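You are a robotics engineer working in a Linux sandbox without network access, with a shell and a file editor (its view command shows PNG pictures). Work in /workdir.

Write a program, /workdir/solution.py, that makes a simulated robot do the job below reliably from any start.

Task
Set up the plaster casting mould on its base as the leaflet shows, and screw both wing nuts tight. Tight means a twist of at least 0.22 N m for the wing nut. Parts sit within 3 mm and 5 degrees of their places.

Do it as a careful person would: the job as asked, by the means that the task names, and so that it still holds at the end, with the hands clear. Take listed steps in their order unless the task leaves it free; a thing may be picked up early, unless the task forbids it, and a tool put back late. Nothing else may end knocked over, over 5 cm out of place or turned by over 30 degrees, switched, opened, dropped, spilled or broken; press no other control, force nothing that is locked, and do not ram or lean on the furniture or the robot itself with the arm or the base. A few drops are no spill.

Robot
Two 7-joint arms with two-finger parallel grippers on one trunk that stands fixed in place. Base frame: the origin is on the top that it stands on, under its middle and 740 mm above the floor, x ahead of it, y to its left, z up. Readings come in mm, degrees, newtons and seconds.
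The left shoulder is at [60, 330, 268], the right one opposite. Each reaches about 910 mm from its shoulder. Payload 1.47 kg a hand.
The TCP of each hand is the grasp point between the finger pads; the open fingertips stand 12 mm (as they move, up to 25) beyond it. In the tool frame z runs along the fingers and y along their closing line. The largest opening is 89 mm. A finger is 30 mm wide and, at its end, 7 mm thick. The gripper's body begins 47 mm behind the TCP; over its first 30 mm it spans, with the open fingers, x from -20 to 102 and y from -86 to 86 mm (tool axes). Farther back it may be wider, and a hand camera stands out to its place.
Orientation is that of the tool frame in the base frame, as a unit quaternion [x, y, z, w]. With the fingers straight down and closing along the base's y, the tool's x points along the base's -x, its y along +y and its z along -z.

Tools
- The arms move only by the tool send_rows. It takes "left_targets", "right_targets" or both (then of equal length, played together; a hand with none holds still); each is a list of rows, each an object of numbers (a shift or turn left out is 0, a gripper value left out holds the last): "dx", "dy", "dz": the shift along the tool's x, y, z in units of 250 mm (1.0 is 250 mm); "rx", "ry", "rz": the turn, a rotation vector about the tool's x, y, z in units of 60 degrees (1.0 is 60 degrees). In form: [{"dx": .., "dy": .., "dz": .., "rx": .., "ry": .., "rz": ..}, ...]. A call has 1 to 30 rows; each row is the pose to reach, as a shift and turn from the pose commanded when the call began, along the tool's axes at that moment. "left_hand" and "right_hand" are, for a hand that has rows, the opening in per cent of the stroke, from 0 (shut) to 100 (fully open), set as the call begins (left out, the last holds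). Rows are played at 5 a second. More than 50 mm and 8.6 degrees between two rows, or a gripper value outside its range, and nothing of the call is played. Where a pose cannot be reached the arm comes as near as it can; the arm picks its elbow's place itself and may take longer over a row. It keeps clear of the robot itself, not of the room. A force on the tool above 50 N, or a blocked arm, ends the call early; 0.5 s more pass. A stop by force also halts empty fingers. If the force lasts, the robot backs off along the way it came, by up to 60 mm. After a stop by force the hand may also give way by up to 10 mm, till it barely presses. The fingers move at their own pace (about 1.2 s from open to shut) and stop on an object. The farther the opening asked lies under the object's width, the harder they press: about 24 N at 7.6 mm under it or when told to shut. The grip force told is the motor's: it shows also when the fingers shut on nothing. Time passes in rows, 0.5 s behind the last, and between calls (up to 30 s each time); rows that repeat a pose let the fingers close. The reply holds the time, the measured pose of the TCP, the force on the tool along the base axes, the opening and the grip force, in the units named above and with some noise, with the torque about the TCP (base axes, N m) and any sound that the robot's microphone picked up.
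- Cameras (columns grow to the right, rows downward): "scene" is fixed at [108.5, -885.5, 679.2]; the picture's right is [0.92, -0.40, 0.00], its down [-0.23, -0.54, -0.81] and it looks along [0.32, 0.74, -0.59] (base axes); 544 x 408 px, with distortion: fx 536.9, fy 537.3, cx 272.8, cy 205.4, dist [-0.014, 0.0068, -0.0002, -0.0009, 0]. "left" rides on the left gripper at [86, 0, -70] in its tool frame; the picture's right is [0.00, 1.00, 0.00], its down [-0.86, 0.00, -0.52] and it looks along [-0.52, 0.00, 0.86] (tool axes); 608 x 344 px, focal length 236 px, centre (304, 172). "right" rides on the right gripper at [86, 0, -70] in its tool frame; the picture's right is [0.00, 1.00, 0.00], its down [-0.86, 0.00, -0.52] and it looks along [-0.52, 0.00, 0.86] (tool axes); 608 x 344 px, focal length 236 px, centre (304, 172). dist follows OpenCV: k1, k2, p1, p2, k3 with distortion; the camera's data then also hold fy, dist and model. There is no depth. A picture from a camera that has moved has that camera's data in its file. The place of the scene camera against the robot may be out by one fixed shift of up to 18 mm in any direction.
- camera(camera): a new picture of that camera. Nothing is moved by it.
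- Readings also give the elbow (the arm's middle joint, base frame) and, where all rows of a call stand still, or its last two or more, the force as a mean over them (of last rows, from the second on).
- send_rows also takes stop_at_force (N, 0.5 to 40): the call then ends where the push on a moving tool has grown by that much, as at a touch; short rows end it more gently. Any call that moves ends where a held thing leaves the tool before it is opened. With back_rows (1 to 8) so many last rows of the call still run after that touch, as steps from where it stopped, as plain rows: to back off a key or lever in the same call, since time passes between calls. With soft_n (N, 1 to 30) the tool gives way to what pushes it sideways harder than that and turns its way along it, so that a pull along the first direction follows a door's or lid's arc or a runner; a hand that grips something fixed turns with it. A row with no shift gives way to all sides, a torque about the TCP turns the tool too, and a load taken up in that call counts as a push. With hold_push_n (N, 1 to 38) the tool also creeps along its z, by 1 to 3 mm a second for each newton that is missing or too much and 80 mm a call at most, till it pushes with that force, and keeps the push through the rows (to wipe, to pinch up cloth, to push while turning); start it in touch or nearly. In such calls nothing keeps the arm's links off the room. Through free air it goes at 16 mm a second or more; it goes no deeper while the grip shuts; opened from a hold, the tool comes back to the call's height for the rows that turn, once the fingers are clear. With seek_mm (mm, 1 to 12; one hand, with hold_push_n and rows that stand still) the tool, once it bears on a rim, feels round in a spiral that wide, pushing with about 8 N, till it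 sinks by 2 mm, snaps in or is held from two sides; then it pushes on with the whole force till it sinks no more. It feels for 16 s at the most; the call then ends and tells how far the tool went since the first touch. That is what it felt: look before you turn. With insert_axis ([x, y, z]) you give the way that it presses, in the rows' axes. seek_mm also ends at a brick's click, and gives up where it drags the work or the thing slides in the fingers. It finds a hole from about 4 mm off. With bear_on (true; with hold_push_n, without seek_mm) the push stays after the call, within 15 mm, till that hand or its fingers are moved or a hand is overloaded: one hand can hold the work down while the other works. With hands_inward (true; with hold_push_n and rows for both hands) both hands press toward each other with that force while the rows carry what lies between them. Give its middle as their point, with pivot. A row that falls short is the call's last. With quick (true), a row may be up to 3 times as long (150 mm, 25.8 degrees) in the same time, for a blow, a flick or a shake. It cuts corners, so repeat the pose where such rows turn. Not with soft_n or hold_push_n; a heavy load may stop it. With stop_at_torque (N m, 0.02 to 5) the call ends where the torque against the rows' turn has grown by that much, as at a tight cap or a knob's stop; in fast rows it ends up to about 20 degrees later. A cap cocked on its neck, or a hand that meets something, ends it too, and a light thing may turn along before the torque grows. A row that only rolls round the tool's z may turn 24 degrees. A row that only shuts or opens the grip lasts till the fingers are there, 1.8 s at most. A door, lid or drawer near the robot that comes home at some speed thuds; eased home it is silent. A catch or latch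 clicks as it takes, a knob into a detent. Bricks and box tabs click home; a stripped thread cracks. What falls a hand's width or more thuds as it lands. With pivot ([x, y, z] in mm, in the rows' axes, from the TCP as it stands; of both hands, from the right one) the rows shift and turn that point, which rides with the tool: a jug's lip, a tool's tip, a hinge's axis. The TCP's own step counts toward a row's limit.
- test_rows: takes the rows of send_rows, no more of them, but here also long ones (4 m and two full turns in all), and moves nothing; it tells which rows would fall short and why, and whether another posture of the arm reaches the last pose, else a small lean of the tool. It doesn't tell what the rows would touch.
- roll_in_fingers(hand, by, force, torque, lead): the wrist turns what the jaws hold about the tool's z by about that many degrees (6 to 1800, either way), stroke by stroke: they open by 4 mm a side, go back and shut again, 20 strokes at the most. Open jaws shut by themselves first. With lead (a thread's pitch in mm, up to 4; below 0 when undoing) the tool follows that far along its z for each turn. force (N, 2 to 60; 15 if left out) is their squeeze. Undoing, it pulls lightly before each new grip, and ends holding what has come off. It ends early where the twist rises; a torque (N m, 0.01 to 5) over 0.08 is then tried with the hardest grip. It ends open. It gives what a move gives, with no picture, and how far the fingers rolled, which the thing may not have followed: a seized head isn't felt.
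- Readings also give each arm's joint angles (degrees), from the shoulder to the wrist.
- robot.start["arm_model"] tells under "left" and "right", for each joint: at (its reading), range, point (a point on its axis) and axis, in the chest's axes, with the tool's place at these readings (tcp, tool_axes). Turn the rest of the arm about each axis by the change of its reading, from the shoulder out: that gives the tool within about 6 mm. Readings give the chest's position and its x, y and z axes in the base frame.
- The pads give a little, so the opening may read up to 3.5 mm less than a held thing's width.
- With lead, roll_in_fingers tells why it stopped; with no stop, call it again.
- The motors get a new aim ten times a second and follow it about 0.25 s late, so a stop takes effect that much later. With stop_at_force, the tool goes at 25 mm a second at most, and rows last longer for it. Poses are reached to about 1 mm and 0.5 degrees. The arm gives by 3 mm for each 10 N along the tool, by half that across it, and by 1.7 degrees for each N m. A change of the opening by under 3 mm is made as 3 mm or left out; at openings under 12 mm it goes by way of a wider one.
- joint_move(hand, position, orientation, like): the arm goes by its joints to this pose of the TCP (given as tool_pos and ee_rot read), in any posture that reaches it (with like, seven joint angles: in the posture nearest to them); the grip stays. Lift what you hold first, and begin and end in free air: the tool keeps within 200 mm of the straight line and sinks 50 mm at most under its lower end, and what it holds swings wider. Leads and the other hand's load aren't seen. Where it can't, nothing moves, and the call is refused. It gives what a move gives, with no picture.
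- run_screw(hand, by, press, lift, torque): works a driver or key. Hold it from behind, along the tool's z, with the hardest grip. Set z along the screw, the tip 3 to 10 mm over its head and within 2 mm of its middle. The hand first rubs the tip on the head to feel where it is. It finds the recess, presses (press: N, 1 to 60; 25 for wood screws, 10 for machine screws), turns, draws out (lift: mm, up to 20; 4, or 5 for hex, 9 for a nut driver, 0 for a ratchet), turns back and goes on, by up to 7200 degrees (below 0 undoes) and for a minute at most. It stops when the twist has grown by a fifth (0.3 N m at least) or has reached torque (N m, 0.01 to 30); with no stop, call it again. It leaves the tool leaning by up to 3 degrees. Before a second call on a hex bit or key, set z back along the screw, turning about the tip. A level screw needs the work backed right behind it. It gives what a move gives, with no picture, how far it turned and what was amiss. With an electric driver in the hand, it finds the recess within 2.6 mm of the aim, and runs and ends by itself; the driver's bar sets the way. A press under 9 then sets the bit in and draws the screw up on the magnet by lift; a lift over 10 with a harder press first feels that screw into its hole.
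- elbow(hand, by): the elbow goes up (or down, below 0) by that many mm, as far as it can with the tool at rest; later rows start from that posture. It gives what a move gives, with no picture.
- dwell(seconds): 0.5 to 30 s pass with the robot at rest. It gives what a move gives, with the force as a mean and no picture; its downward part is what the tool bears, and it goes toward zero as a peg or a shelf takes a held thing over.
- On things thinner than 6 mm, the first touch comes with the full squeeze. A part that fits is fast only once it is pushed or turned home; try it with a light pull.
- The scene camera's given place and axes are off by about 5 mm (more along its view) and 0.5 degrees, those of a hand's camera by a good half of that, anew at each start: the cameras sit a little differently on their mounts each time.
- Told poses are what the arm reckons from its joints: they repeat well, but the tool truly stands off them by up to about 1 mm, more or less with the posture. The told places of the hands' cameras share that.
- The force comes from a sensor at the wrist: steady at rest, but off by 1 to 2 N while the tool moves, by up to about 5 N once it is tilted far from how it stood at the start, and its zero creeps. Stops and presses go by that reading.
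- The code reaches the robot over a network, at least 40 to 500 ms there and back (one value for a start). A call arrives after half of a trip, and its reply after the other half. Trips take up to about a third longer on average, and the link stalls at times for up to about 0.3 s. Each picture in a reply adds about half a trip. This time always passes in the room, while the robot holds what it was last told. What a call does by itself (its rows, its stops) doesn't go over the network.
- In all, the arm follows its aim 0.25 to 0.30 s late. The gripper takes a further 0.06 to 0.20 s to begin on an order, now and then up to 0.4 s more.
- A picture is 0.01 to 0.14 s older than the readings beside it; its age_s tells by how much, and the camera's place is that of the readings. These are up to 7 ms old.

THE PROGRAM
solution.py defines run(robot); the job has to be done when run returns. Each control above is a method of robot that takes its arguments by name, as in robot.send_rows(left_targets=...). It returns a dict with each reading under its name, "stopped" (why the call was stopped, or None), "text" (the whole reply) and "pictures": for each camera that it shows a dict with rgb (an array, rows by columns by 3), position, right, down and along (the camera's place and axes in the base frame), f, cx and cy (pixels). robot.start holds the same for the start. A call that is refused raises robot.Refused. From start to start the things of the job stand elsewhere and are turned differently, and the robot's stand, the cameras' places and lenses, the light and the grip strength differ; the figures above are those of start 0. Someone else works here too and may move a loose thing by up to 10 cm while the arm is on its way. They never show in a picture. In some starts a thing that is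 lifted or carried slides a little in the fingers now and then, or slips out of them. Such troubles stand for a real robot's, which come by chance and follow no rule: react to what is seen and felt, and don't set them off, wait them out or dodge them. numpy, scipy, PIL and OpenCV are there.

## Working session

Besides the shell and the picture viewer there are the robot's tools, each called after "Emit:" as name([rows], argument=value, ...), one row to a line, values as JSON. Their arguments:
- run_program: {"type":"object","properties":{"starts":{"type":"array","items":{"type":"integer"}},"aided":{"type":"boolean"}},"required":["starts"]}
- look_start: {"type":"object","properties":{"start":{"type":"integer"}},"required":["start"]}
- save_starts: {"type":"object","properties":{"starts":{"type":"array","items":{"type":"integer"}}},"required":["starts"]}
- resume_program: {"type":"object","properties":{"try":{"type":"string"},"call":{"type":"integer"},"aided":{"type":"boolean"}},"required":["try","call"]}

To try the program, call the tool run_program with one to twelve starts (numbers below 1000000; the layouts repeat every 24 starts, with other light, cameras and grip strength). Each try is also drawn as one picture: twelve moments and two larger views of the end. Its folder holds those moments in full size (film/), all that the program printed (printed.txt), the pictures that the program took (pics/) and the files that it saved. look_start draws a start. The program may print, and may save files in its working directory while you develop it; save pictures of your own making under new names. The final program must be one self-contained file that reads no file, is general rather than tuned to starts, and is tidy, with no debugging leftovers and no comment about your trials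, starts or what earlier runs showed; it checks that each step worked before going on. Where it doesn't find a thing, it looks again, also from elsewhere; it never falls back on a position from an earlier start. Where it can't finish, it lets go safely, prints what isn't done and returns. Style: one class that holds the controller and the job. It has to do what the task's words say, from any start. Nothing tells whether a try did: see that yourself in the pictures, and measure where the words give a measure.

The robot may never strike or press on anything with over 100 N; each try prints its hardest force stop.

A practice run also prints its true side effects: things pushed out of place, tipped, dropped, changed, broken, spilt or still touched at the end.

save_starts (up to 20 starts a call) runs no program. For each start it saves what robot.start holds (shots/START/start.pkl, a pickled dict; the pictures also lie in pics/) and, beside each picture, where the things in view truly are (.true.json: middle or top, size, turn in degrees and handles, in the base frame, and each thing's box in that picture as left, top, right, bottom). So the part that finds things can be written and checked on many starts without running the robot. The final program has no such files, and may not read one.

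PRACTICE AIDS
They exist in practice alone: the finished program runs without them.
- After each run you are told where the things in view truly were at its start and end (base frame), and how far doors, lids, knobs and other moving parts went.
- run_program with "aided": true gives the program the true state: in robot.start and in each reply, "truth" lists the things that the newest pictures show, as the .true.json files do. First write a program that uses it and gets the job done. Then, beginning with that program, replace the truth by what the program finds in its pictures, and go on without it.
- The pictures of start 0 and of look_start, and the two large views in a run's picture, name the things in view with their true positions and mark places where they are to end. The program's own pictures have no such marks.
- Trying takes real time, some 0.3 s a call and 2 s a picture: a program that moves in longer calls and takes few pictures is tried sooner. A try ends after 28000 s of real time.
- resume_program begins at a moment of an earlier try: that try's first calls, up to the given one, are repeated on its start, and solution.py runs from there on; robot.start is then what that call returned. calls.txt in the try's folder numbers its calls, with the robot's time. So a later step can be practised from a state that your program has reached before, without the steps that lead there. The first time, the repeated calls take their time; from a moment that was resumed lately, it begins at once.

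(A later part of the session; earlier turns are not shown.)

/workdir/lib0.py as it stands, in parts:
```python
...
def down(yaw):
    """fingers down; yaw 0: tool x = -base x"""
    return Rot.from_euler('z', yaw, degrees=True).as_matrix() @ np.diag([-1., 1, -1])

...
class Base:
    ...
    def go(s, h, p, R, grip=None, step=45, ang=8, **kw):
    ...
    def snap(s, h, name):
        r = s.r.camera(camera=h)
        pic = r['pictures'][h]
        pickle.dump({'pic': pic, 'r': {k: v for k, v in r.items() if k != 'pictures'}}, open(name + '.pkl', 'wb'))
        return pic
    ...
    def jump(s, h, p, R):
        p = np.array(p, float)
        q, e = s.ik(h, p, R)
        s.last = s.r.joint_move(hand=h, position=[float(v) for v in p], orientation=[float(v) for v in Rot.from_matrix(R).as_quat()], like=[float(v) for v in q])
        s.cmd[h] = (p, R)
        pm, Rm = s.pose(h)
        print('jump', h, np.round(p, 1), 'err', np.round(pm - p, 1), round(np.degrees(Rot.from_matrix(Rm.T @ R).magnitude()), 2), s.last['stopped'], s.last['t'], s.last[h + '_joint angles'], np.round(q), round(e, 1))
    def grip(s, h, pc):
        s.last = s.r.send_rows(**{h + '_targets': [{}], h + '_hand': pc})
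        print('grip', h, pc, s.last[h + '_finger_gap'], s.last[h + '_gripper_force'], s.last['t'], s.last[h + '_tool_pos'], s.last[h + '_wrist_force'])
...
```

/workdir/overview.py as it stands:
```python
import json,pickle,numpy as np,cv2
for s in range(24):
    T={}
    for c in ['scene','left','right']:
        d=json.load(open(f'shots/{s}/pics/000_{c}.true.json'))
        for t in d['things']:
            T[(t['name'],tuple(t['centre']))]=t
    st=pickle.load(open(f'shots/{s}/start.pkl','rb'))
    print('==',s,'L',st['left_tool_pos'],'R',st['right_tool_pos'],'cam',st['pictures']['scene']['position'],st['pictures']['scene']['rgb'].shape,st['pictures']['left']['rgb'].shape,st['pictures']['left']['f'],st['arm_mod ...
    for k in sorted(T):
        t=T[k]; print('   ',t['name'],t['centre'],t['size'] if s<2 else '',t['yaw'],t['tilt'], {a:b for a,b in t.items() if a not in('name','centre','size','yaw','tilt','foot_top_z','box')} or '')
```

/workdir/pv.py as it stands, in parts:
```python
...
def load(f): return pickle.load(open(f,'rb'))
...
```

View /workdir/start0/pics/000_scene.png

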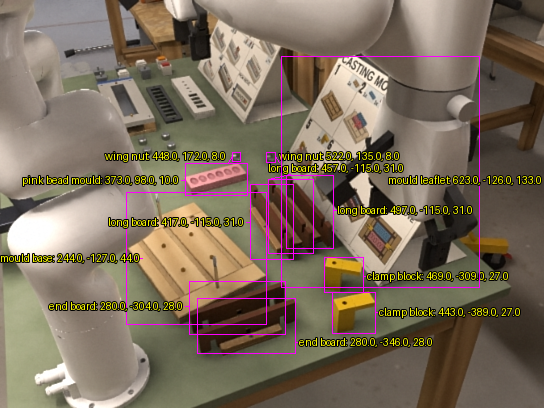

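```bash
cd /workdir; python overview.py | grep -v "long board\|end board\|leaflet" | cut -c1-120 | head -260; ls runs runs/007_start2
```

```text
== 0 L [318.1, -35.5, 373.1] R [408.5, -522.9, 307.9] cam [ 108.5 -885.5  679.2] (408, 544, 3) (344, 608, 3) 236.1 [60.0
    clamp block [443.0, -389.0, 27.0] [60.0, 24.0, 54.0] -8.0 0 
    clamp block [469.0, -309.0, 27.0] [60.0, 24.0, 54.0] -38.0 0 
    mould base [244.0, -127.0, 44.0] [270.0, 170.0, 88.0] -79.0 0 
    pink bead mould [373.0, 98.0, 10.0] [130.0, 48.0, 19.0] 2.0 0 
    wing nut [448.0, 172.0, 8.0] [36.0, 16.0, 20.0] 73.0 90 
    wing nut [522.0, 135.0, 8.0] [36.0, 16.0, 20.0] 73.0 90 
== 1 L [391.0, -15.7, 368.3] R [414.8, -497.2, 281.1] cam [-133.7  276.5  880.2] (408, 544, 3) (344, 608, 3) 236.1 [60.0
    blue dentil mould [116.0, 84.0, 10.0] [130.0, 48.0, 19.0] -173.0 0 
    clamp block [345.0, -404.0, 27.0] [60.0, 24.0, 54.0] 148.0 0 
    clamp block [520.0, -378.0, 27.0] [60.0, 24.0, 54.0] -121.0 0 
    mould base [209.0, -118.0, 44.0] [270.0, 170.0, 88.0] 14.0 0 
    pink bead mould [404.0, 217.0, 10.0] [130.0, 48.0, 19.0] -93.0 0 
    wing nut [387.0, 34.0, 8.0] [36.0, 16.0, 20.0] 163.0 90 
    wing nut [445.0, 72.0, 8.0] [36.0, 16.0, 20.0] -58.0 90 
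== 2 L [391.1, -32.6, 323.6] R [360.6, -529.9, 356.2] cam [ -44.2 -802.4  657.6] (408, 544, 3) (344, 608, 3) 236.1 [60.0
    blue dentil mould [376.0, 188.0, 10.0]  -27.0 0 
    clamp block [407.0, -257.0, 27.0]  99.0 0 
    clamp block [409.0, -348.0, 27.0]  -13.0 0 
    mould base [239.0, -112.0, 44.0]  -88.0 0 
    pink bead mould [234.0, 81.0, 10.0]  -7.0 0 
    wing nut [397.0, 90.0, 8.0]  -115.0 90 
    wing nut [480.0, 38.0, 8.0]  -23.0 90 
== 3 L [319.1, -29.7, 374.1] R [382.6, -398.7, 318.7] cam [ 101.2 -213.7  986. ] (408, 544, 3) (344, 608, 3) 236.1 [60.0
    blue dentil mould [191.0, 204.0, 10.0]  175.0 0 
    clamp block [222.0, -261.0, 27.0]  -18.0 0 
    clamp block [399.0, -347.0, 27.0]  78.0 0 
    mould base [257.0, -120.0, 44.0]  -175.0 0 
    pink bead mould [176.0, 112.0, 10.0]  169.0 0 
    wing nut [428.0, 54.0, 8.0]  -83.0 90 
    wing nut [430.0, 189.0, 8.0]  146.0 90 
== 4 L [319.1, -30.4, 373.2] R [356.4, -544.4, 339.4] cam [ -61.1 -764.   758. ] (408, 544, 3) (344, 608, 3) 236.1 [60.0
    blue dentil mould [168.0, 244.0, 10.0]  -173.0 0 
    clamp block [424.0, -310.0, 27.0]  -22.0 0 
    clamp block [484.0, -392.0, 27.0]  145.0 0 
    mould base [208.0, -146.0, 44.0]  -14.0 0 
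    pink bead mould [283.0, 46.0, 10.0]  -23.0 0 
    wing nut [425.0, 144.0, 8.0]  -178.0 90 
    wing nut [473.0, 22.0, 8.0]  -83.0 90 
== 5 L [390.7, -26.1, 367.0] R [322.5, -437.8, 276.3] cam [-130.8  224.2  794.9] (408, 544, 3) (344, 608, 3) 236.1 [60.0
    blue dentil mould [129.0, 84.0, 10.0]  176.0 0 
    clamp block [390.0, -363.0, 27.0]  96.0 0 
    clamp block [461.0, -434.0, 27.0]  93.0 0 
    dimmer knob [260.0, 190.0, 7.0]  -90.0 0 
    dimmer knob [320.0, 190.0, 7.0]  -90.0 0 
    mould base [235.0, -200.0, 44.0]  -88.0 0 
    pink bead mould [363.0, -12.0, 10.0]  -6.0 0 
    wing nut [372.0, -112.0, 8.0]  -156.0 90 
    wing nut [489.0, -59.0, 8.0]  47.0 90 
== 6 L [317.4, -42.7, 374.2] R [377.1, -509.8, 329.2] cam [ 80.6 594.8 656.3] (408, 544, 3) (344, 608, 3) 236.1 [60.0, 3
    blue dentil mould [175.0, 136.0, 10.0]  -13.0 0 
    clamp block [192.0, -254.0, 27.0]  23.0 0 
    clamp block [445.0, -315.0, 27.0]  48.0 0 
    mould base [224.0, -51.0, 44.0]  -22.0 0 
    pink bead mould [307.0, 238.0, 10.0]  -2.0 0 
    wing nut [344.0, -223.0, 8.0]  169.0 90 
    wing nut [473.0, 96.0, 8.0]  -147.0 90 
== 7 L [456.8, -74.2, 268.7] R [456.2, -479.5, 321.1] cam [-113.3  236.7  896.6] (408, 544, 3) (344, 608, 3) 236.1 [60.0
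    blue dentil mould [179.0, 141.0, 10.0]  -80.0 0 
    clamp block [423.0, -338.0, 27.0]  114.0 0 
    clamp block [478.0, -443.0, 27.0]  57.0 0 
    dimmer knob [320.0, 240.0, 7.0]  -90.0 0 
    mould base [237.0, -166.0, 44.0]  -87.0 0 
    pink bead mould [228.0, 21.0, 10.0]  -3.0 0 
    wing nut [370.0, -45.0, 8.0]  -124.0 90 
    wing nut [383.0, 119.0, 8.0]  153.0 90 
== 8 L [390.4, -30.5, 305.2] R [385.2, -465.4, 352.2] cam [  44.8 -873.3  678.1] (408, 544, 3) (344, 608, 3) 236.1 [60.0
    blue dentil mould [224.0, -21.0, 10.0]  -25.0 0 
    clamp block [265.0, -554.0, 27.0]  -23.0 0 
    clamp block [481.0, -499.0, 27.0]  -140.0 0 
    dimmer knob [320.0, 140.0, 7.0]  -90.0 0 
    dimmer knob [320.0, 194.0, 7.0]  -90.0 0 
    mould base [273.0, -283.0, 44.0]  -91.0 0 
    pink bead mould [469.0, -55.0, 10.0]  107.0 0 
    wing nut [298.0, 70.0, 8.0]  -43.0 90 
    wing nut [357.0, 63.0, 8.0]  -129.0 90 
== 9 L [462.6, -20.9, 338.6] R [359.0, -530.6, 367.7] cam [ -444.8 -1333.5  1051.9] (408, 544, 3) (344, 608, 3) 236.1 [6
    blue dentil mould [187.0, 220.0, 10.0]  89.0 0 
    clamp block [412.0, -388.0, 27.0]  159.0 0 
    clamp block [431.0, -298.0, 27.0]  -32.0 0 
    mould base [219.0, -106.0, 44.0]  163.0 0 
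    pink bead mould [249.0, 72.0, 10.0]  8.0 0 
    wing nut [427.0, 30.0, 8.0]  93.0 90 
    wing nut [464.0, 143.0, 8.0]  -134.0 90 
== 10 L [462.4, -16.9, 343.4] R [350.1, -536.9, 355.7] cam [-21.1 230.6 831.2] (408, 544, 3) (344, 608, 3) 236.1 [60.0, 
    blue dentil mould [208.0, -39.0, 10.0]  -171.0 0 
    clamp block [417.0, -518.0, 27.0]  165.0 0 
    clamp block [472.0, -588.0, 27.0]  24.0 0 
    dimmer knob [260.0, 90.0, 7.0]  -90.0 0 
    dimmer knob [260.0, 144.0, 7.0]  -90.0 0 
    dimmer knob [320.0, 90.0, 7.0]  -90.0 0 
    dimmer knob [320.0, 144.0, 7.0]  -90.0 0 
    mould base [272.0, -316.0, 44.0]  -87.0 0 
    pink bead mould [360.0, -91.0, 10.0]  174.0 0 
    wing nut [276.0, 38.0, 8.0]  -122.0 90 
    wing nut [374.0, 44.0, 8.0]  119.0 90 
== 11 L [462.8, -7.6, 291.9] R [376.6, -495.7, 338.1] cam [  95.8   80.7 1007.7] (408, 544, 3) (344, 608, 3) 236.1 [60.0
    blue dentil mould [239.0, 193.0, 10.0]  142.0 0 
    clamp block [389.0, -394.0, 27.0]  48.0 0 
    clamp block [422.0, -325.0, 27.0]  -157.0 0 
    dimmer knob [320.0, 290.0, 7.0]  -90.0 0 
    mould base [218.0, -80.0, 44.0]  -10.0 0 
    pink bead mould [334.0, 84.0, 10.0]  -5.0 0 
    wing nut [380.0, 185.0, 8.0]  -90.0 90 
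    wing nut [458.0, 90.0, 8.0]  -11.0 90 
== 12 L [391.5, -15.4, 369.7] R [350.0, -536.5, 325.9] cam [-145.9  269.1  827.2] (408, 544, 3) (344, 608, 3) 236.1 [60.
    blue dentil mould [225.0, 188.0, 10.0]  167.0 0 
    clamp block [379.0, -397.0, 27.0]  124.0 0 
    clamp block [452.0, -249.0, 27.0]  163.0 0 
    mould base [238.0, -119.0, 44.0]  -95.0 0 
    pink bead mould [278.0, 67.0, 10.0]  -2.0 0 
    wing nut [419.0, 33.0, 8.0]  124.0 90 
    wing nut [484.0, 117.0, 8.0]  160.0 90 
== 13 L [454.6, -87.6, 294.2] R [355.2, -551.1, 310.2] cam [-152.  -664.8  795.7] (408, 544, 3) (344, 608, 3) 236.1 [60.
    blue dentil mould [141.0, 140.0, 10.0]  108.0 0 
    clamp block [406.0, -436.0, 27.0]  -166.0 0 
    clamp block [438.0, -306.0, 27.0]  170.0 0 
    mould base [257.0, -169.0, 44.0]  109.0 0 
    wing nut [426.0, 82.0, 8.0]  21.0 90 
    wing nut [455.0, 196.0, 8.0]  13.0 90 
== 14 L [319.0, -28.0, 373.0] R [416.0, -487.1, 312.2] cam [-448.3  533.8  795.5] (408, 544, 3) (344, 608, 3) 236.1 [60.
    blue dentil mould [163.0, 82.0, 10.0]  -170.0 0 
    clamp block [411.0, -453.0, 27.0]  21.0 0 
    clamp block [471.0, -523.0, 27.0]  -129.0 0 
    dimmer knob [260.0, 140.0, 7.0]  -90.0 0 
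    dimmer knob [320.0, 140.0, 7.0]  -90.0 0 
    dimmer knob [320.0, 194.0, 7.0]  -90.0 0 
    mould base [294.0, -255.0, 44.0]  -92.0 0 
    pink bead mould [278.0, -50.0, 10.0]  6.0 0 
    wing nut [90.0, -243.0, 8.0]  97.0 90 
    wing nut [411.0, -47.0, 8.0]  162.0 90 
== 15 L [384.4, -71.5, 336.1] R [409.6, -476.5, 350.8] cam [-167.3 -859.8 1111.8] (408, 544, 3) (344, 608, 3) 236.1 [60.
    blue dentil mould [55.0, 107.0, 10.0]  -163.0 0 
    clamp block [338.0, -397.0, 27.0]  -145.0 0 
    clamp block [434.0, -386.0, 27.0]  167.0 0 
    mould base [222.0, -137.0, 44.0]  -177.0 0 
    pink bead mould [350.0, 104.0, 10.0]  6.0 0 
    wing nut [384.0, 33.0, 8.0]  41.0 90 
    wing nut [490.0, 21.0, 8.0]  106.0 90 
== 16 L [319.3, -25.5, 373.8] R [380.6, -443.9, 318.8] cam [ 87.6 619.  639.5] (408, 544, 3) (344, 608, 3) 236.1 [60.0, 
    blue dentil mould [256.0, 152.0, 10.0]  7.0 0 
    clamp block [448.0, -410.0, 27.0]  17.0 0 
    clamp block [457.0, -256.0, 27.0]  143.0 0 
    mould base [226.0, -114.0, 44.0]  179.0 0 
    pink bead mould [415.0, 201.0, 10.0]  -155.0 0 
    wing nut [447.0, 22.0, 8.0]  -158.0 90 
== 17 L [387.5, -54.7, 289.0] R [367.8, -401.3, 372.6] cam [  36.1 -872.8  645.2] (408, 544, 3) (344, 608, 3) 236.1 [60.
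    blue dentil mould [221.0, -6.0, 10.0]  124.0 0 
    clamp block [412.0, -528.0, 27.0]  -157.0 0 
    clamp block [435.0, -457.0, 27.0]  161.0 0 
    dimmer knob [260.0, 90.0, 7.0]  -90.0 0 
    dimmer knob [260.0, 144.0, 7.0]  -90.0 0 
    dimmer knob [320.0, 90.0, 7.0]  -90.0 0 
    dimmer knob [320.0, 144.0, 7.0]  -90.0 0 
    mould base [269.0, -321.0, 44.0]  -94.0 0 
    pink bead mould [307.0, -116.0, 10.0]  2.0 0 
    wing nut [409.0, -154.0, 8.0]  7.0 90 
    wing nut [413.0, -76.0, 8.0]  41.0 90 
== 18 L [463.2, -6.7, 357.9] R [289.3, -447.7, 313.6] cam [-87.6 -16.  770. ] (408, 544, 3) (344, 608, 3) 236.1 [60.0, 3
    blue dentil mould [99.0, 151.0, 10.0]  -89.0 0 
    clamp block [408.0, -290.0, 27.0]  -83.0 0 
    clamp block [483.0, -278.0, 27.0]  63.0 0 
    mould base [208.0, -114.0, 44.0]  6.0 0 
    pink bead mould [158.0, 39.0, 10.0]  -7.0 0 
    wing nut [302.0, 209.0, 8.0]  40.0 90 
    wing nut [378.0, 229.0, 8.0]  -77.0 90 
== 19 L [387.2, -58.6, 306.2] R [364.2, -555.7, 363.0] cam [ -201.2 -1019.2   957.8] (408, 544, 3) (344, 608, 3) 236.1 [
    blue dentil mould [55.0, 140.0, 10.0]  -119.0 0 
    clamp block [295.0, -393.0, 27.0]  -12.0 0 
    clamp block [411.0, -367.0, 27.0]  -151.0 0 
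    mould base [247.0, -122.0, 44.0]  -75.0 0 
    pink bead mould [293.0, 113.0, 10.0]  -17.0 0 
    wing nut [418.0, 257.0, 8.0]  169.0 90 
    wing nut [484.0, 121.0, 8.0]  16.0 90 
== 20 L [385.2, -71.1, 336.5] R [351.7, -401.7, 338.9] cam [  64.9 -225.6  972.2] (408, 544, 3) (344, 608, 3) 236.1 [60.
    blue dentil mould [283.0, 106.0, 10.0]  -2.0 0 
    clamp block [220.0, -433.0, 27.0]  -169.0 0 
    clamp block [451.0, -319.0, 27.0]  -27.0 0 
    mould base [282.0, -174.0, 44.0]  -79.0 0 
    pink bead mould [253.0, 180.0, 10.0]  2.0 0 
    wing nut [120.0, -78.0, 8.0]  132.0 90 
    wing nut [419.0, 63.0, 8.0]  51.0 90 
== 21 L [388.4, -45.8, 300.7] R [410.9, -509.0, 279.1] cam [ 88.3 535.1 600.1] (408, 544, 3) (344, 608, 3) 236.1 [60.0, 
    blue dentil mould [161.0, 77.0, 10.0]  -4.0 0 
    clamp block [346.0, -498.0, 27.0]  141.0 0 
    clamp block [442.0, -424.0, 27.0]  131.0 0 
    dimmer knob [260.0, 190.0, 7.0]  -90.0 0 
    dimmer knob [320.0, 190.0, 7.0]  -90.0 0 
    dimmer knob [320.0, 244.0, 7.0]  -90.0 0 
    mould base [254.0, -193.0, 44.0]  -92.0 0 
    pink bead mould [432.0, 125.0, 10.0]  -30.0 0 
    wing nut [280.0, 10.0, 8.0]  -109.0 90 
    wing nut [386.0, -64.0, 8.0]  -55.0 90 
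== 22 L [389.9, -36.1, 322.6] R [372.8, -402.1, 298.5] cam [ -221.6 -1061.8   787.2] (408, 544, 3) (344, 608, 3) 236.1 [
    blue dentil mould [119.0, 163.0, 10.0]  99.0 0 
    clamp block [393.0, -443.0, 27.0]  -145.0 0 
    clamp block [437.0, -322.0, 27.0]  -95.0 0 
    dimmer knob [320.0, 240.0, 7.0]  -90.0 0 
    mould base [207.0, -118.0, 44.0]  82.0 0 
    pink bead mould [406.0, 243.0, 10.0]  63.0 0 
    wing nut [378.0, 4.0, 8.0]  -150.0 90 
    wing nut [399.0, 122.0, 8.0]  68.0 90 
== 23 L [462.7, -13.8, 322.0] R [394.2, -434.3, 270.5] cam [  51.9  -87.8 1018.5] (408, 544, 3) (344, 608, 3) 236.1 [60.
    blue dentil mould [438.0, 236.0, 10.0]  176.0 0 
    clamp block [461.0, -368.0, 27.0]  106.0 0 
    clamp block [481.0, -283.0, 27.0]  94.0 0 
    mould base [246.0, -102.0, 44.0]  164.0 0 
    pink bead mould [171.0, 94.0, 10.0]  30.0 0 
    wing nut [426.0, 76.0, 8.0]  -12.0 90 
    wing nut [482.0, 109.0, 8.0]  -86.0 90 
runs:
002_start1
004_start1
005_start2
006_start2
007_start2

runs/007_start2:
calls.txt
clamp.pkl
clamp_own.pkl
clamp_pose.npy
clampu.pkl
clampu_own.pkl
clampu_pose.npy
end.pkl
end_own.pkl
end_pose.npy
film
film.png
long.pkl
long_own.pkl
long_pose.npy
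mould.pkl
mould_own.pkl
mould_pose.npy
nut0.pkl
nut0_own.pkl
nut0_pose.npy
nut1.pkl
nut1_own.pkl
nut1_pose.npy
nut2.pkl
nut2_own.pkl
nut2_pose.npy
nut3.pkl
nut3_own.pkl
nut3_pose.npy
nv0.pkl
nv1.pkl
nv2.pkl
nv3.pkl
pics
printed.txt
solution.py
```

```bash
cd /workdir; python overview.py | sed -n '/== 12/,/== 13/p'; cat > ex1.py <<'EOF'

def tip(g): return 12+np.sqrt(55**2-(g/2-9)**2)-42
def truth(robot,cam='scene'):
    r=robot.camera(camera=cam)
    for t in r['truth']: print('   T',t['name'],t['centre'],t['yaw'],t['tilt'],t['foot_top_z'])
    return r['truth']
def run(robot):
    b = Base(robot)
    B=np.array([238,-119.]); BY=-95
    ex=np.array([np.cos(np.radians(BY)),np.sin(np.radians(BY))]); ey=np.array([-ex[1],ex[0]])
    def pick(h,xy,yaw,z,w,op):
        b.jump(h,[*xy,220],down(yaw)); b.grip(h,(w+op)/0.89)
        b.go(h,[*xy,z+tip(w)+25],down(yaw)); b.go(h,[*xy,z+tip(w)],down(yaw),stop_at_force=8)
        b.grip(h,0); b.go(h,[*xy,220],down(yaw)); b.grip(h,0)
    def put(h,xy,yaw,z,w,op,above=25,name=None):
        b.jump(h,[*xy,220],down(yaw))
        b.go(h,[*xy,z+tip(w)+above],down(yaw)); b.snap(h,name+'_a'); r=b.go(h,[*xy,z+tip(w)-3],down(yaw),stop_at_force=6)
        print('PUT',name,'short by',r[h+'_tool_pos'][2]-z-tip(w),r[h+'_wrist_force'],r[h+'_wrist_torque'])
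        b.grip(h,(w+op)/0.89); b.snap(h,name+'_b'); b.go(h,[*xy,220],down(yaw))
    b.jump('right',[300,-450,300],down(90))
    pick('left',(225,188),167,10,47,16); put('left',B+29*ey,BY+180,28,47,12,name='blue')
    pick('left',(278,67),178,10,47,16); put('left',B-29*ey,BY+180,28,47,3,name='pink')
    b.jump('left',[300,250,300],down(90)); truth(robot)
    for k,(x,y) in enumerate(((417,-58.2),(457,0),(497,58.2))):
        pick('right',(x,-115),90,35,9,16); put('right',B+y*ey,BY+180,42,9,12,name='long%d'%k)
    truth(robot)
    for k,(y,x) in enumerate(((-304,-70.5),(-346,70.5))):
        pick('right',(280-29,y),180,30,9,16); put('right',B+x*ex-29*ey,BY+270,42,9,12,above=32,name='end%d'%k)
    truth(robot)
    for k,(c,yaw,x) in enumerate((((379,-397),124,-113),((452,-249),163,113))):
        hole=np.array(c)-16*np.array([np.cos(np.radians(yaw)),np.sin(np.radians(yaw))])
        pick('right',hole,yaw,32,24,16); put('right',B+x*ex,BY+360 if x<0 else BY+180,50,24,12,above=80,name='clamp%d'%k)
    b.jump('right',[300,-450,300],down(90))
    truth(robot)
EOF
cat lib0.py ex1.py > solution.py
```

```text
== 12 L [391.5, -15.4, 369.7] R [350.0, -536.5, 325.9] cam [-145.9  269.1  827.2] (408, 544, 3) (344, 608, 3) 236.1 [60.0, 330.0, 0.0] [-0.1, -0.1, 268.1]
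    blue dentil mould [225.0, 188.0, 10.0]  167.0 0 
    clamp block [379.0, -397.0, 27.0]  124.0 0 
    clamp block [452.0, -249.0, 27.0]  163.0 0 
    end board [280.0, -346.0, 28.0]  0.0 0 
    end board [280.0, -304.0, 28.0]  0.0 0 
    long board [417.0, -115.0, 31.0]  -90.0 0 
    long board [457.0, -115.0, 31.0]  -90.0 0 
    long board [497.0, -115.0, 31.0]  -90.0 0 
    mould base [238.0, -119.0, 44.0]  -95.0 0 
    mould leaflet [624.0, -115.0, 133.0]  -90.0 0 
    pink bead mould [278.0, 67.0, 10.0]  -2.0 0 
    wing nut [419.0, 33.0, 8.0]  124.0 90 
    wing nut [484.0, 117.0, 8.0]  160.0 90 
== 13 L [454.6, -87.6, 294.2] R [355.2, -551.1, 310.2] cam [-152.  -664.8  795.7] (408, 544, 3) (344, 608, 3) 236.1 [60.0, 330.0, 0.0] [0.0, 0.0, 268.0]
```

Emit:
run_program(starts=[12], aided=true)

```text
start 12: the program ran to its end; ended at 180 s after 133 calls; force stops 0; side effects: none; picture: runs/008_start12/film.png
truly, at the start (base frame, mm): mould base middle [238.0, -119.0, 44.0], turned -95.0 degrees; pink bead mould middle [278.0, 67.0, 10.0], turned -2.0 degrees; blue dentil mould middle [225.0, 188.0, 10.0], turned 167.0 degrees; long board middle [417.0, -115.0, 31.0], turned -90.0 degrees; long board middle [457.0, -115.0, 31.0], turned -90.0 degrees; long board middle [497.0, -115.0, 31.0], turned -90.0 degrees; end board middle [280.0, -304.0, 28.0], turned 0.0 degrees; clamp block middle [379.0, -397.0, 27.0], turned 124.0 degrees; end board middle [280.0, -346.0, 28.0], turned 0.0 degrees; clamp block middle [452.0, -249.0, 27.0], turned 163.0 degrees; wing nut middle [484.0, 117.0, 8.0], turned 160.0 degrees; wing nut middle [419.0, 33.0, 8.0], turned 124.0 degrees; mould leaflet middle [624.0, -115.0, 133.0], turned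 -90.0 degrees
truly, at the end (base frame, mm): mould base middle [238.0, -119.0, 44.0], turned -95.0 degrees; pink bead mould middle [209.0, -117.0, 28.0], turned -95.0 degrees; blue dentil mould middle [268.0, -122.0, 28.0], turned 85.0 degrees; long board middle [180.0, -114.0, 38.0], turned -95.0 degrees; long board middle [238.0, -119.0, 38.0], turned -95.0 degrees; long board middle [296.0, -124.0, 38.0], turned -95.0 degrees; end board middle [280.0, -304.0, 28.0], turned 0.0 degrees; clamp block middle [246.0, -22.0, 45.0], turned -95.0 degrees; end board middle [232.0, -189.0, 40.0], turned -5.0 degrees; clamp block middle [230.0, -215.0, 45.0], turned 85.0 degrees; wing nut middle [484.0, 117.0, 8.0], turned 160.0 degrees; wing nut middle [419.0, 33.0, 8.0], turned 124.0 degrees; dimmer knob middle [320.0, 290.0, 7.0], turned -90.0 degrees; dimmer knob middle [260.0, 290.0, 7.0], turned -90.0 degrees
ight [ 467.3 -253.7   56.9] err [ 0.4 -0.4  0.1] 0.15 None 163.2 [10.5, 7.5, 0.0, 140.2, 0.1, 32.4, 27.3] []
grip right 0 24.0 28.1 164.6 [467.7, -254.1, 57.2] [0.1, 0.1, 0.2]
go right [ 467.3 -253.7  220. ] err [0.1 0.1 0.2] 0.15 None 166.2 [10.3, -9.9, 0.3, 128.9, 0.1, 61.0, 27.4] []
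grip right 0 24.0 27.5 166.9 [467.4, -253.5, 219.9] [0.0, 0.2, -0.5]
jump right [ 228.2 -231.6  220. ] err [ 0.  -0.1 -0.3] 0.26 None 169.6 [31.5, -61.5, -1.1, 162.2, -0.8, 79.2, 126.2] [ 30. -61.   0. 162.  -0.  79. 125.] 0.0
go right [ 228.2 -231.6  154.9] err [ 0.4 -0.2 -0.1] 0.17 None 170.6 [31.5, -60.0, -1.5, 172.3, -1.2, 67.6, 126.2] []
9.4, -23.9, 180.9, -24.0, 48.6, 140.3]
right_elbow: [-60.0, -480.1, 494.9]
right joints allow a turn about the tool's z of: [40.0, -350.0]
chest position: [-0.1, -0.1, 268.1]
chest axes: [[1.0, 0.0, 0.0], [0.0, 1.0, 0.0], [0.0, 0.0, 1.0]]
stopped in row 2 (right hand): the force on the tool changed by as much as was asked; the commanded pose now lies on the row's line, as far along as the tool got
go right [ 228.2 -231.6   71.9] err [ 0.6 -0.   3.1] 0.26 stopped in row 2 (right hand): the force on the tool changed by as much as was asked; the commanded pose now lies on the row's line, as far along as the tool got 175.0 [45.0, -49.4, -23.9, 180.9, -24.0, 48.6, 140.3] []
PUT clamp1 short by 0.0818791290160732 [-0.1, -0.1, 1.1] [-0.02, 0.04, 0.0]
grip right 40.449438202247194 36.4 0.0 176.2 [228.8, -231.6, 75.0] [0.2, 0.2, -0.1]
go right [ 228.2 -231.6  220. ] err [-1.3  0.3 -0.6] 0.25 None 177.6 [50.4, -63.9, -14.6, 161.9, -13.5, 81.4, 141.0] []
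jump right [ 300. -450.  300.] err [0.  0.1 0.4] 0.23 None 179.9 [-26.7, -42.0, 0.2, 140.4, 0.1, 81.8, 63.5] [-27. -42.   0. 141.  -0.  82.  63.] 0.0
   T mould base [238.0, -119.0, 44.0] -95.0 0 [0.0, 88.0]
   T pink bead mould [209.0, -117.0, 28.0] -95.0 0 [18.0, 37.0]
   T blue dentil mould [268.0, -122.0, 28.0] 85.0 0 [18.0, 37.0]
   T long board [180.0, -114.0, 38.0] -95.0 0 [13.0, 62.0]
   T long board [238.0, -119.0, 38.0] -95.0 0 [13.0, 62.0]
   T long board [296.0, -124.0, 38.0] -95.0 0 [13.0, 62.0]
   T end board [280.0, -304.0, 28.0] 0.0 0 [6.0, 50.0]
   T clamp block [246.0, -22.0, 45.0] -95.0 0 [18.0, 72.0]
   T end board [232.0, -189.0, 40.0] -5.0 0 [18.0, 62.0]
   T clamp block [230.0, -215.0, 45.0] 85.0 0 [18.0, 72.0]
   T wing nut [484.0, 117.0, 8.0] 160.0 90 [0.0, 16.0]
   T wing nut [419.0, 33.0, 8.0] 124.0 90 [0.0, 16.0]
   T dimmer knob [320.0, 290.0, 7.0] -90.0 0 [0.0, 14.0]
```

```bash
cd /workdir; grep -E "^(PUT|grip|go right \[ *251)" runs/008_start12/printed.txt | cut -c1-150; tail -20 runs/008_start12/calls.txt | cut -c1-200
```

```text
grip left 70.78651685393258 62.8 0.0 7.3 [224.8, 187.7, 219.5] [0.1, -0.4, 0.2]
grip left 0 46.4 26.3 12.1 [224.5, 188.3, 33.1] [-0.9, 0.4, 1.8]
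grip left 0 46.4 26.6 14.5 [224.3, 188.3, 219.8] [0.2, -0.1, -1.2]
PUT blue short by -0.5542175514821821 [-0.2, 1.2, 1.3] [-0.08, -0.01, 0.02]
grip left 66.29213483146067 58.8 0.1 21.1 [267.1, -121.4, 50.5] [0.0, 0.1, 0.4]
grip left 70.78651685393258 62.8 0.1 26.0 [278.1, 66.8, 220.3] [0.2, -0.1, 0.1]
grip left 0 46.4 26.3 30.9 [277.5, 67.3, 33.3] [0.0, 0.1, 1.3]
grip left 0 46.4 26.6 33.2 [278.0, 66.9, 219.9] [0.1, 0.1, -0.8]
PUT pink short by 1.0457824485178193 [-0.5, 1.8, 2.0] [0.02, -0.12, 0.06]
grip left 56.17977528089887 49.6 0.1 40.1 [209.2, -116.4, 52.2] [0.0, 0.3, 0.4]
grip right 28.089887640449437 24.4 0.1 49.1 [417.1, -115.8, 220.4] [0.2, -0.1, 0.1]
grip right 0 8.8 27.9 53.5 [416.6, -115.3, 59.2] [0.0, 0.1, 0.2]
grip right 0 8.8 28.0 55.6 [417.2, -115.5, 220.0] [0.1, 0.0, -0.5]
PUT long0 short by -0.7155999693517856 [0.1, 0.5, 0.7] [-0.01, -0.01, -0.01]
grip right 23.595505617977526 21.2 0.1 61.5 [180.3, -113.8, 66.0] [0.0, 0.1, 0.1]
grip right 28.089887640449437 25.2 0.0 67.4 [456.6, -114.7, 220.1] [-0.2, 0.0, 0.1]
grip right 0 9.2 27.9 71.8 [456.9, -115.2, 60.0] [-0.1, 0.0, 0.1]
grip right 0 8.8 28.0 74.1 [456.6, -114.9, 220.1] [0.0, 0.3, -0.5]
PUT long1 short by 0.3844000306482229 [0.1, -0.4, 1.0] [-0.05, 0.01, 0.0]
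grip right 23.595505617977526 21.2 0.0 80.1 [237.9, -119.0, 67.1] [0.1, 0.0, 0.1]
grip right 28.089887640449437 25.2 0.0 86.0 [496.5, -115.0, 220.0] [0.2, 0.2, -0.1]
grip right 0 8.8 27.8 90.3 [496.9, -115.1, 59.3] [-0.2, 0.2, 0.0]
grip right 0 8.8 27.9 92.6 [497.1, -115.0, 220.0] [0.1, 0.1, -0.7]
PUT long2 short by 23.484400030648217 [-0.3, -0.1, 1.0] [0.0, 0.04, 0.01]
grip right 23.595505617977526 21.2 0.1 97.7 [295.9, -124.0, 90.2] [0.0, -0.1, 0.0]
grip right 28.089887640449437 25.2 0.0 103.8 [251.2, -304.5, 219.9] [0.0, 0.1, 0.0]
go right [ 251.  -304.    79.8] err [ 0.3 -0.5 -0.6] 0.16 None 105.4 [-5.2, -51.1, 20.7, 181.1, 21.0, 50.1, -5.8] []
go right [ 251.  -304.    54.8] err [ 0.2 -0.4 22.6] 0.16 None 106.2 [-7.0, -51.3, 23.6, 181.1, 24.1, 50.2, -7.8] []
grip right 0 0.0 22.1 107.3 [251.1, -304.4, 77.3] [-0.1, -0.1, 0.3]
go right [ 251 -304  220] err [-0.1  0.6  0. ] 0.16 None 108.8 [-12.6, -64.5, 15.4, 161.9, 13.9, 81.9, -7.8] []
grip right 0 0.0 22.1 109.6 [250.9, -303.3, 220.0] [0.0, 0.0, 0.0]
PUT end0 short by -3.115599969351777 [-0.1, 0.1, 0.1] [-0.01, -0.01, 0.0]
grip right 23.595505617977526 20.8 0.2 116.4 [214.8, -46.1, 63.7] [-0.1, 0.2, 0.2]
grip right 28.089887640449437 24.8 0.0 121.0 [251.3, -346.1, 220.2] [-0.2, 0.1, 0.1]
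go right [ 251.  -346.    79.8] err [-0.3 -0.3 -0.3] 0.5 None 122.7 [10.2, -52.4, -24.4, 181.0, -24.4, 51.6, 10.8] []
go right [ 251.  -346.    54.8] err [-0.3 -0.1  0.2] 0.41 None 124.3 [22.5, -49.9, -45.7, 180.9, -46.1, 49.4, 23.5] []
grip right 0 9.2 27.3 125.7 [250.8, -346.1, 55.0] [0.1, 0.1, 0.0]
go right [ 251 -346  220] err [-0.3 -0.2  0.2] 0.32 None 127.2 [29.9, -69.0, -24.8, 161.0, -23.0, 86.5, 22.3] []
grip right 0 8.8 27.9 128.0 [250.6, -346.2, 220.0] [-0.3, 0.2, -0.4]
PUT end1 short by -0.015599969351782761 [-0.3, -0.1, 0.9] [-0.04, 0.06, 0.02]
grip right 23.595505617977526 20.8 0.1 134.0 [202.4, -186.5, 66.8] [0.0, 0.2, 0.2]
grip right 44.9438202247191 40.0 0.1 138.6 [387.4, -410.4, 220.1] [-0.1, 0.2, 0.1]
grip right 0 24.0 28.1 142.9 [387.5, -410.6, 57.0] [-0.2, 0.1, 0.3]
grip right 0 24.0 28.2 145.1 [388.0, -410.1, 219.8] [0.1, 0.2, -0.3]
PUT clamp0 short by 0.1818791290160675 [0.0, -0.1, 0.7] [-0.05, 0.02, 0.0]
grip right 40.449438202247194 36.4 0.1 153.9 [247.8, -6.2, 75.0] [0.1, 0.3, 0.0]
grip right 44.9438202247191 40.4 0.0 160.2 [467.1, -253.2, 219.8] [0.0, 0.2, 0.0]
grip right 0 24.0 28.1 164.6 [467.7, -254.1, 57.2] [0.1, 0.1, 0.2]
grip right 0 24.0 27.5 166.9 [467.4, -253.5, 219.9] [0.0, 0.2, -0.5]
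PUT clamp1 short by 0.0818791290160732 [-0.1, -0.1, 1.1] [-0.02, 0.04, 0.0]
grip right 40.449438202247194 36.4 0.0 176.2 [228.8, -231.6, 75.0] [0.2, 0.2, -0.1]
114 152.7 s send_rows
115 153.9 s send_rows
116 153.9 s camera
117 155.5 s send_rows
118 158.1 s joint_move
119 160.2 s send_rows
120 161.7 s send_rows
121 163.2 s send_rows
122 164.6 s send_rows
123 166.2 s send_rows
124 166.9 s send_rows
125 169.6 s joint_move
126 170.6 s send_rows
127 170.7 s camera
128 175.0 s send_rows
129 176.2 s send_rows
130 176.2 s camera
131 177.6 s send_rows
132 179.9 s joint_move
133 180.0 s camera
```

View /workdir/runs/008_start12/film.png

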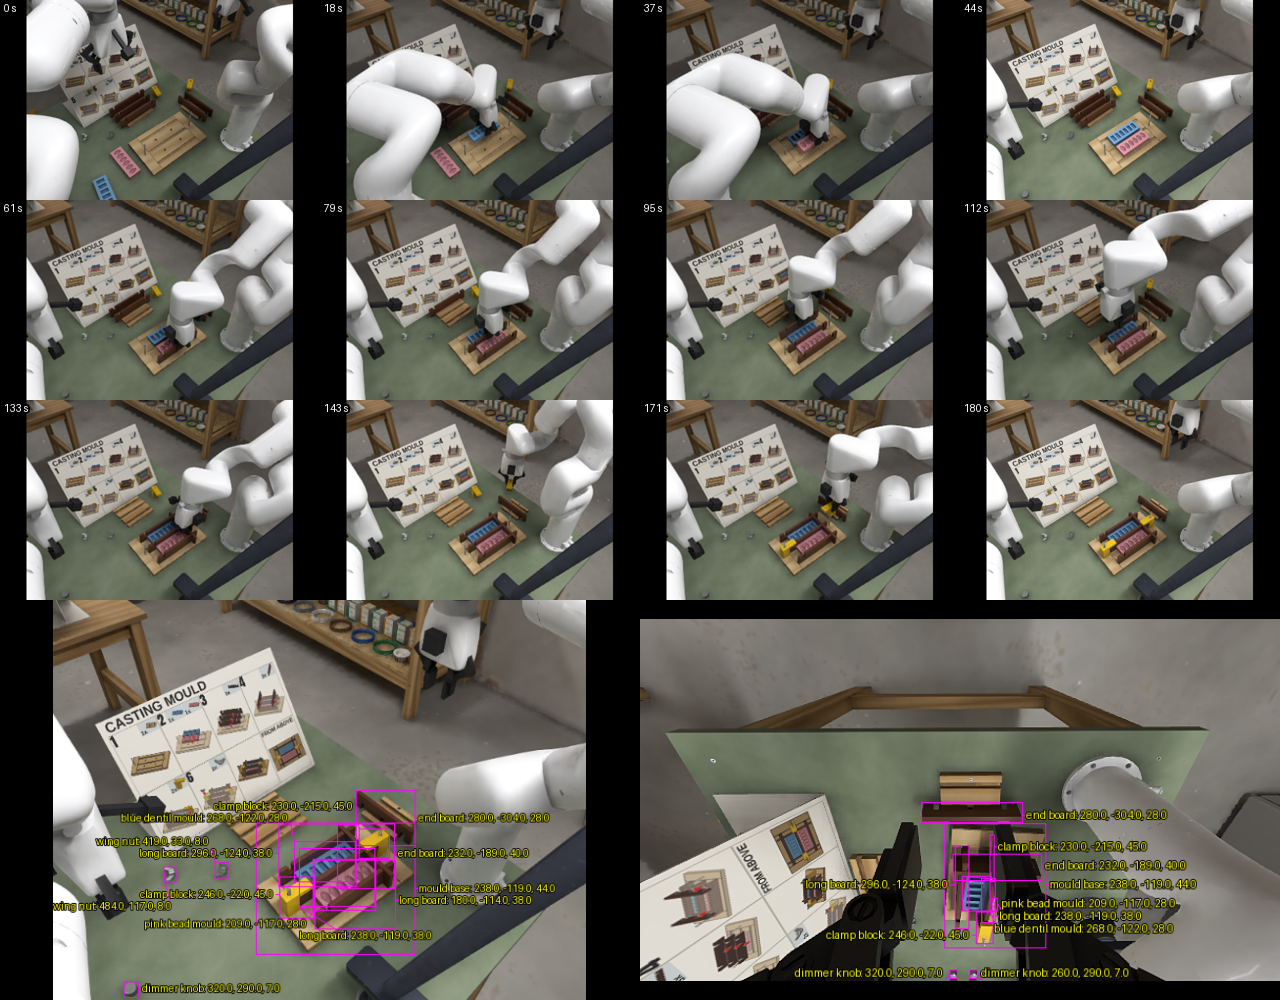

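```bash
cd /workdir; grep -B3 -A1 "PUT long2" runs/008_start12/printed.txt | cut -c1-400; grep -B6 -A2 "err \[ 0.2 -0.4 22.6" runs/008_start12/printed.txt | cut -c1-400; python -c "
import pickle
st=pickle.load(open('shots/12/start.pkl','rb'))
for h in ('left','right'): print(st['arm_model'][h])
print(st['text'])
"
```

```text
chest axes: [[1.0, 0.0, 0.0], [0.0, 1.0, 0.0], [0.0, 0.0, 1.0]]
stopped in row 1 (right hand): the force on the tool changed by as much as was asked; the commanded pose now lies on the row's line, as far along as the tool got
go right [ 296.  -124.1   63.8] err [ 0.   0.1 26.5] 0.25 stopped in row 1 (right hand): the force on the tool changed by as much as was asked; the commanded pose now lies on the row's line, as far along as the tool got 96.5 [36.8, -16.2, 4.7, 159.2, 2.2, 36.8, 134.3] []
PUT long2 short by 23.484400030648217 [-0.3, -0.1, 1.0] [0.0, 0.04, 0.01]
grip right 23.595505617977526 21.2 0.1 97.7 [295.9, -124.0, 90.2] [0.0, -0.1, 0.0]
int angles: [-7.0, -51.3, 23.6, 181.1, 24.1, 50.2, -7.8]
right_elbow: [-134.0, -284.9, 489.0]
right hand out of reach, approached as far as the arm can: row 1 (row 1: the arm would meet the robot's body; short by 23.0 mm and 0.0 degrees)
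right joints allow a turn about the tool's z of: [0.0, -170.0]
chest position: [-0.1, -0.1, 268.1]
chest axes: [[1.0, 0.0, 0.0], [0.0, 1.0, 0.0], [0.0, 0.0, 1.0]]
go right [ 251.  -304.    54.8] err [ 0.2 -0.4 22.6] 0.16 None 106.2 [-7.0, -51.3, 23.6, 181.1, 24.1, 50.2, -7.8] []
grip right 0 0.0 22.1 107.3 [251.1, -304.4, 77.3] [-0.1, -0.1, 0.3]
go right [ 251 -304  220] err [-0.1  0.6  0. ] 0.16 None 108.8 [-12.6, -64.5, 15.4, 161.9, 13.9, 81.9, -7.8] []
{'at': [39.19, 0.76, 7.04, 92.79, -0.07, 86.52, -133.72], 'range': [[-175.0, 175.0], [-116.0, 118.0], [-175.0, 175.0], [-3.0, 181.0], [-175.0, 175.0], [-95.0, 178.0], [-175.0, 175.0]], 'point': [[60.0, 330.0, 0.0], [60.0, 330.0, 0.0], [63.0, 327.5, 293.0], [99.3, 289.6, 292.3], [339.2, 39.4, 348.5], [339.2, 39.4, 348.5], [391.7, -15.4, 251.4]], 'axis': [[0.0, 0.0, -1.0], [0.6319, 0.7751, 0.0], [-0.0103, 0.0084, -0.9999], [0.7221, 0.6918, -0.0016], [-0.6904, 0.7208, 0.0618], [0.7221, 0.6918, -0.0005], [0.0011, -0.0005, 1.0]], 'slides': [False, False, False, False, False, False, False], 'tcp': [391.5, -15.4, 101.6], 'tool_axes': [[-1.0, -0.0008, 0.0011], [-0.0008, 1.0, 0.0005], [-0.0011, 0.0005, -1.0]]}
{'at': [-53.41, -24.81, 14.31, 123.99, 6.06, 80.2, 138.59], 'range': [[-175.0, 175.0], [-116.0, 118.0], [-175.0, 175.0], [-3.0, 181.0], [-175.0, 175.0], [-95.0, 178.0], [-175.0, 175.0]], 'point': [[60.0, -330.0, 0.0], [60.0, -330.0, 0.0], [-13.3, -231.3, 266.0], [24.7, -260.6, 287.3], [293.0, -486.4, 305.0], [293.0, -486.4, 305.0], [350.0, -536.7, 207.9]], 'axis': [[0.0, 0.0, 1.0], [0.8029, 0.5961, 0.0], [-0.2501, 0.337, 0.9077], [0.6443, 0.7577, -0.1037], [0.739, -0.6518, -0.1703], [0.6615, 0.75, 0.0003], [0.0001, 0.0003, -1.0]], 'slides': [False, False, False, False, False, False, False], 'tcp': [350.0, -536.6, 58.1], 'tool_axes':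 [[-1.0, 0.0001, -0.0001], [0.0001, 1.0, 0.0003], [0.0001, 0.0003, -1.0]]}
t: 0.0
left_tool_pos: [391.5, -15.4, 369.7]
left_ee_rot: [0.0, 1.0, 0.0, -0.001]
left_wrist_force: [0.0, 0.0, 0.0]
left_wrist_torque: [0.0, 0.0, 0.0]
left_finger_gap: 88.8
left_gripper_force: 0.0
left_joint angles: [39.2, 0.8, 7.0, 92.8, -0.1, 86.5, -133.7]
left_elbow: [99.1, 290.2, 559.9]
right_tool_pos: [350.0, -536.5, 325.9]
right_ee_rot: [0.0, 1.0, 0.0, 0.0]
right_wrist_force: [0.0, 0.0, 0.0]
right_wrist_torque: [0.0, 0.0, 0.0]
right_finger_gap: 88.8
right_gripper_force: 0.1
right_joint angles: [-53.4, -24.8, 14.3, 124.0, 6.1, 80.2, 138.6]
right_elbow: [24.9, -260.9, 555.1]
chest position: [-0.1, -0.1, 268.1]
chest axes: [[1.0, -0.0002, 0.0], [0.0002, 1.0, 0.0], [0.0, 0.0, 1.0]]
```

```bash
cd /workdir
cat > ex2.py <<'EOF'

def tip(g): return 12+np.sqrt(55**2-(g/2-9)**2)-42
def truth(robot,cam='scene',names=('wing nut','mould base','clamp block')):
    r=robot.camera(camera=cam)
    for t in r['truth']:
        if t['name'] in names: print('   T',t['name'],t['centre'],t['yaw'],t['tilt'],t['foot_top_z'],{k:v for k,v in t.items() if k not in('name','centre','yaw','tilt','foot_top_z','box','size')})
    return r['truth']
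def dirv(a): return np.array([np.cos(np.radians(a)),np.sin(np.radians(a)),0])
def run(robot):
    print(robot.start.keys())
    b = Base(robot); h='left'
    for (c,yaw,spot,th) in (((419,33),124,(300,150),60),((484,117),160,(250,220),52)):
        a=dirv(yaw-90); p=np.array([*c,0])+5*a
        Y=yaw+90
        b.jump(h,p+[0,0,200],down(Y)); b.grip(h,52/0.89)
        b.go(h,p+[0,0,50],down(Y)); b.go(h,p+[0,0,2+tip(36)],down(Y),stop_at_force=8); b.grip(h,0); b.snap(h,'n_grip%d'%th)
        b.go(h,p+[0,0,150],down(Y)); b.grip(h,0)
        R=down(150)@Rot.from_euler('y',th,degrees=True).as_matrix()
        print(R.round(2))
        pin=np.array([0,0,tip(36)-6])
        q=np.array([*spot,0.])
        b.jump(h,q+[0,0,150],R)
        b.go(h,q+[0,0,35]-R@pin,R); b.go(h,q+[0,0,14]-R@pin,R,stop_at_force=3); truth(robot,h)
        b.snap(h,'n_down%d'%th)
        b.grip(h,52/0.89); truth(robot,h)
        b.go(h,q+[0,0,100]-R@pin,R); truth(robot,h)
EOF
cat lib0.py ex2.py > solution.py
```

```text
(no output)
```

Emit:
resume_program(try="runs/008_start12", call=132, aided=true)

```text
start 12: the program crashed; ended at 191 s after 9 calls; force stops 0; side effects: cast nut1 is still touched; picture: runs/009_start12/film.png
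truly, at the start (base frame, mm): mould base middle [238.0, -119.0, 44.0], turned -95.0 degrees; pink bead mould middle [278.0, 67.0, 10.0], turned -2.0 degrees; blue dentil mould middle [225.0, 188.0, 10.0], turned 167.0 degrees; long board middle [417.0, -115.0, 31.0], turned -90.0 degrees; long board middle [457.0, -115.0, 31.0], turned -90.0 degrees; long board middle [497.0, -115.0, 31.0], turned -90.0 degrees; end board middle [280.0, -304.0, 28.0], turned 0.0 degrees; clamp block middle [379.0, -397.0, 27.0], turned 124.0 degrees; end board middle [280.0, -346.0, 28.0], turned 0.0 degrees; clamp block middle [452.0, -249.0, 27.0], turned 163.0 degrees; wing nut middle [484.0, 117.0, 8.0], turned 160.0 degrees; wing nut middle [419.0, 33.0, 8.0], turned 124.0 degrees; mould leaflet middle [624.0, -115.0, 133.0], turned -90.0 degrees
truly, at the end (base frame, mm): mould base middle [238.0, -119.0, 44.0], turned -95.0 degrees; pink bead mould middle [209.0, -117.0, 28.0], turned -95.0 degrees; blue dentil mould middle [268.0, -122.0, 28.0], turned 85.0 degrees; long board middle [180.0, -114.0, 38.0], turned -95.0 degrees; long board middle [238.0, -119.0, 38.0], turned -95.0 degrees; long board middle [296.0, -124.0, 38.0], turned -95.0 degrees; end board middle [280.0, -304.0, 28.0], turned 0.0 degrees; clamp block middle [246.0, -22.0, 45.0], turned -95.0 degrees; end board middle [232.0, -189.0, 40.0], turned -5.0 degrees; clamp block middle [230.0, -215.0, 45.0], turned 85.0 degrees; wing nut middle [484.0, 117.0, 8.0], turned 160.0 degrees; wing nut middle [419.0, 33.0, 131.0], turned 124.0 degrees; mould leaflet middle [624.0, -115.0, 133.0], turned -90.0 degrees; dimmer knob middle [320.0, 290.0, 7.0], turned -90.0 degrees; dimmer knob middle [260.0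, 290.0, 7.0], turned -90.0 degrees
dict_keys(['stopped', 'text', 't', 'left_tool_pos', 'left_ee_rot', 'left_wrist_force', 'left_wrist_torque', 'left_finger_gap', 'left_gripper_force', 'left_joint angles', 'left_elbow', 'right_tool_pos', 'right_ee_rot', 'right_wrist_force', 'right_wrist_torque', 'right_finger_gap', 'right_gripper_force', 'right_joint angles', 'right_elbow', 'chest position', 'chest axes', 'truth', 'pictures', 'arm_model'])
jump left [423.1  35.8 200. ] err [-0.3 -0.1 -0.3] 0.26 None 183.5 [37.4, 1.1, 1.7, 120.5, -0.2, 58.2, 73.2] [ 39.   1.   0. 120.   0.  58.  73.] 0.0
grip left 58.42696629213483 52.8 0.1 184.9 [422.9, 35.9, 199.7] [0.3, 0.2, 0.2]
go left [423.1  35.8  50. ] err [-0.   0.3 -0.5] 0.16 None 186.2 [37.0, 16.4, 2.0, 129.0, -1.2, 34.7, 73.9] []
go left [423.1  35.8  26.3] err [ 0.1 -0.1 -0.6] 0.12 None 187.8 [37.1, 19.8, 1.9, 129.2, -1.5, 31.0, 74.2] []
grip left 0 36.0 28.4 189.1 [423.2, 36.0, 26.4] [0.3, 0.1, 0.6]
go left [423.1  35.8 150. ] err [-0.5  0.1 -0.8] 0.16 None 190.4 [36.6, 5.0, 2.6, 124.7, -0.4, 50.3, 73.4] []
grip left 0 36.0 28.1 191.2 [423.1, 35.5, 149.6] [0.0, -0.1, 0.0]
[[ 0.43 -0.5   0.75]
 [-0.25 -0.87 -0.43]
 [ 0.87  0.   -0.5 ]]
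Traceback (most recent call last):
  File "solution.py", line 106, in run
    b.jump(h,q+[0,0,150],R)
    ~~~~~~^^^^^^^^^^^^^^^^^
  File "solution.py", line 73, in jump
    s.last = s.r.joint_move(hand=h, position=[float(v) for v in p], orientation=[float(v) for v in Rot.from_matrix(R).as_quat()], like=[float(v) for v in q])
             ~~~~~~~~~~~~~~^^^^^^^^^^^^^^^^^^^^^^^^^^^^^^^^^^^^^^^^^^^^^^^^^^^^^^^^^^^^^^^^^^^^^^^^^^^^^^^^^^^^^^^^^^^^^^^^^^^^^^^^^^^^^^^^^^^^^^^^^^^^^^^^^^
Refused: it found no way there; nothing moved
```

```bash
cd /workdir; sed -i 's/(300,150),60/(420,30),60/; s/(250,220),52/(450,130),52/' ex2.py; cat lib0.py ex2.py > solution.py
```

```text
(no output)
```

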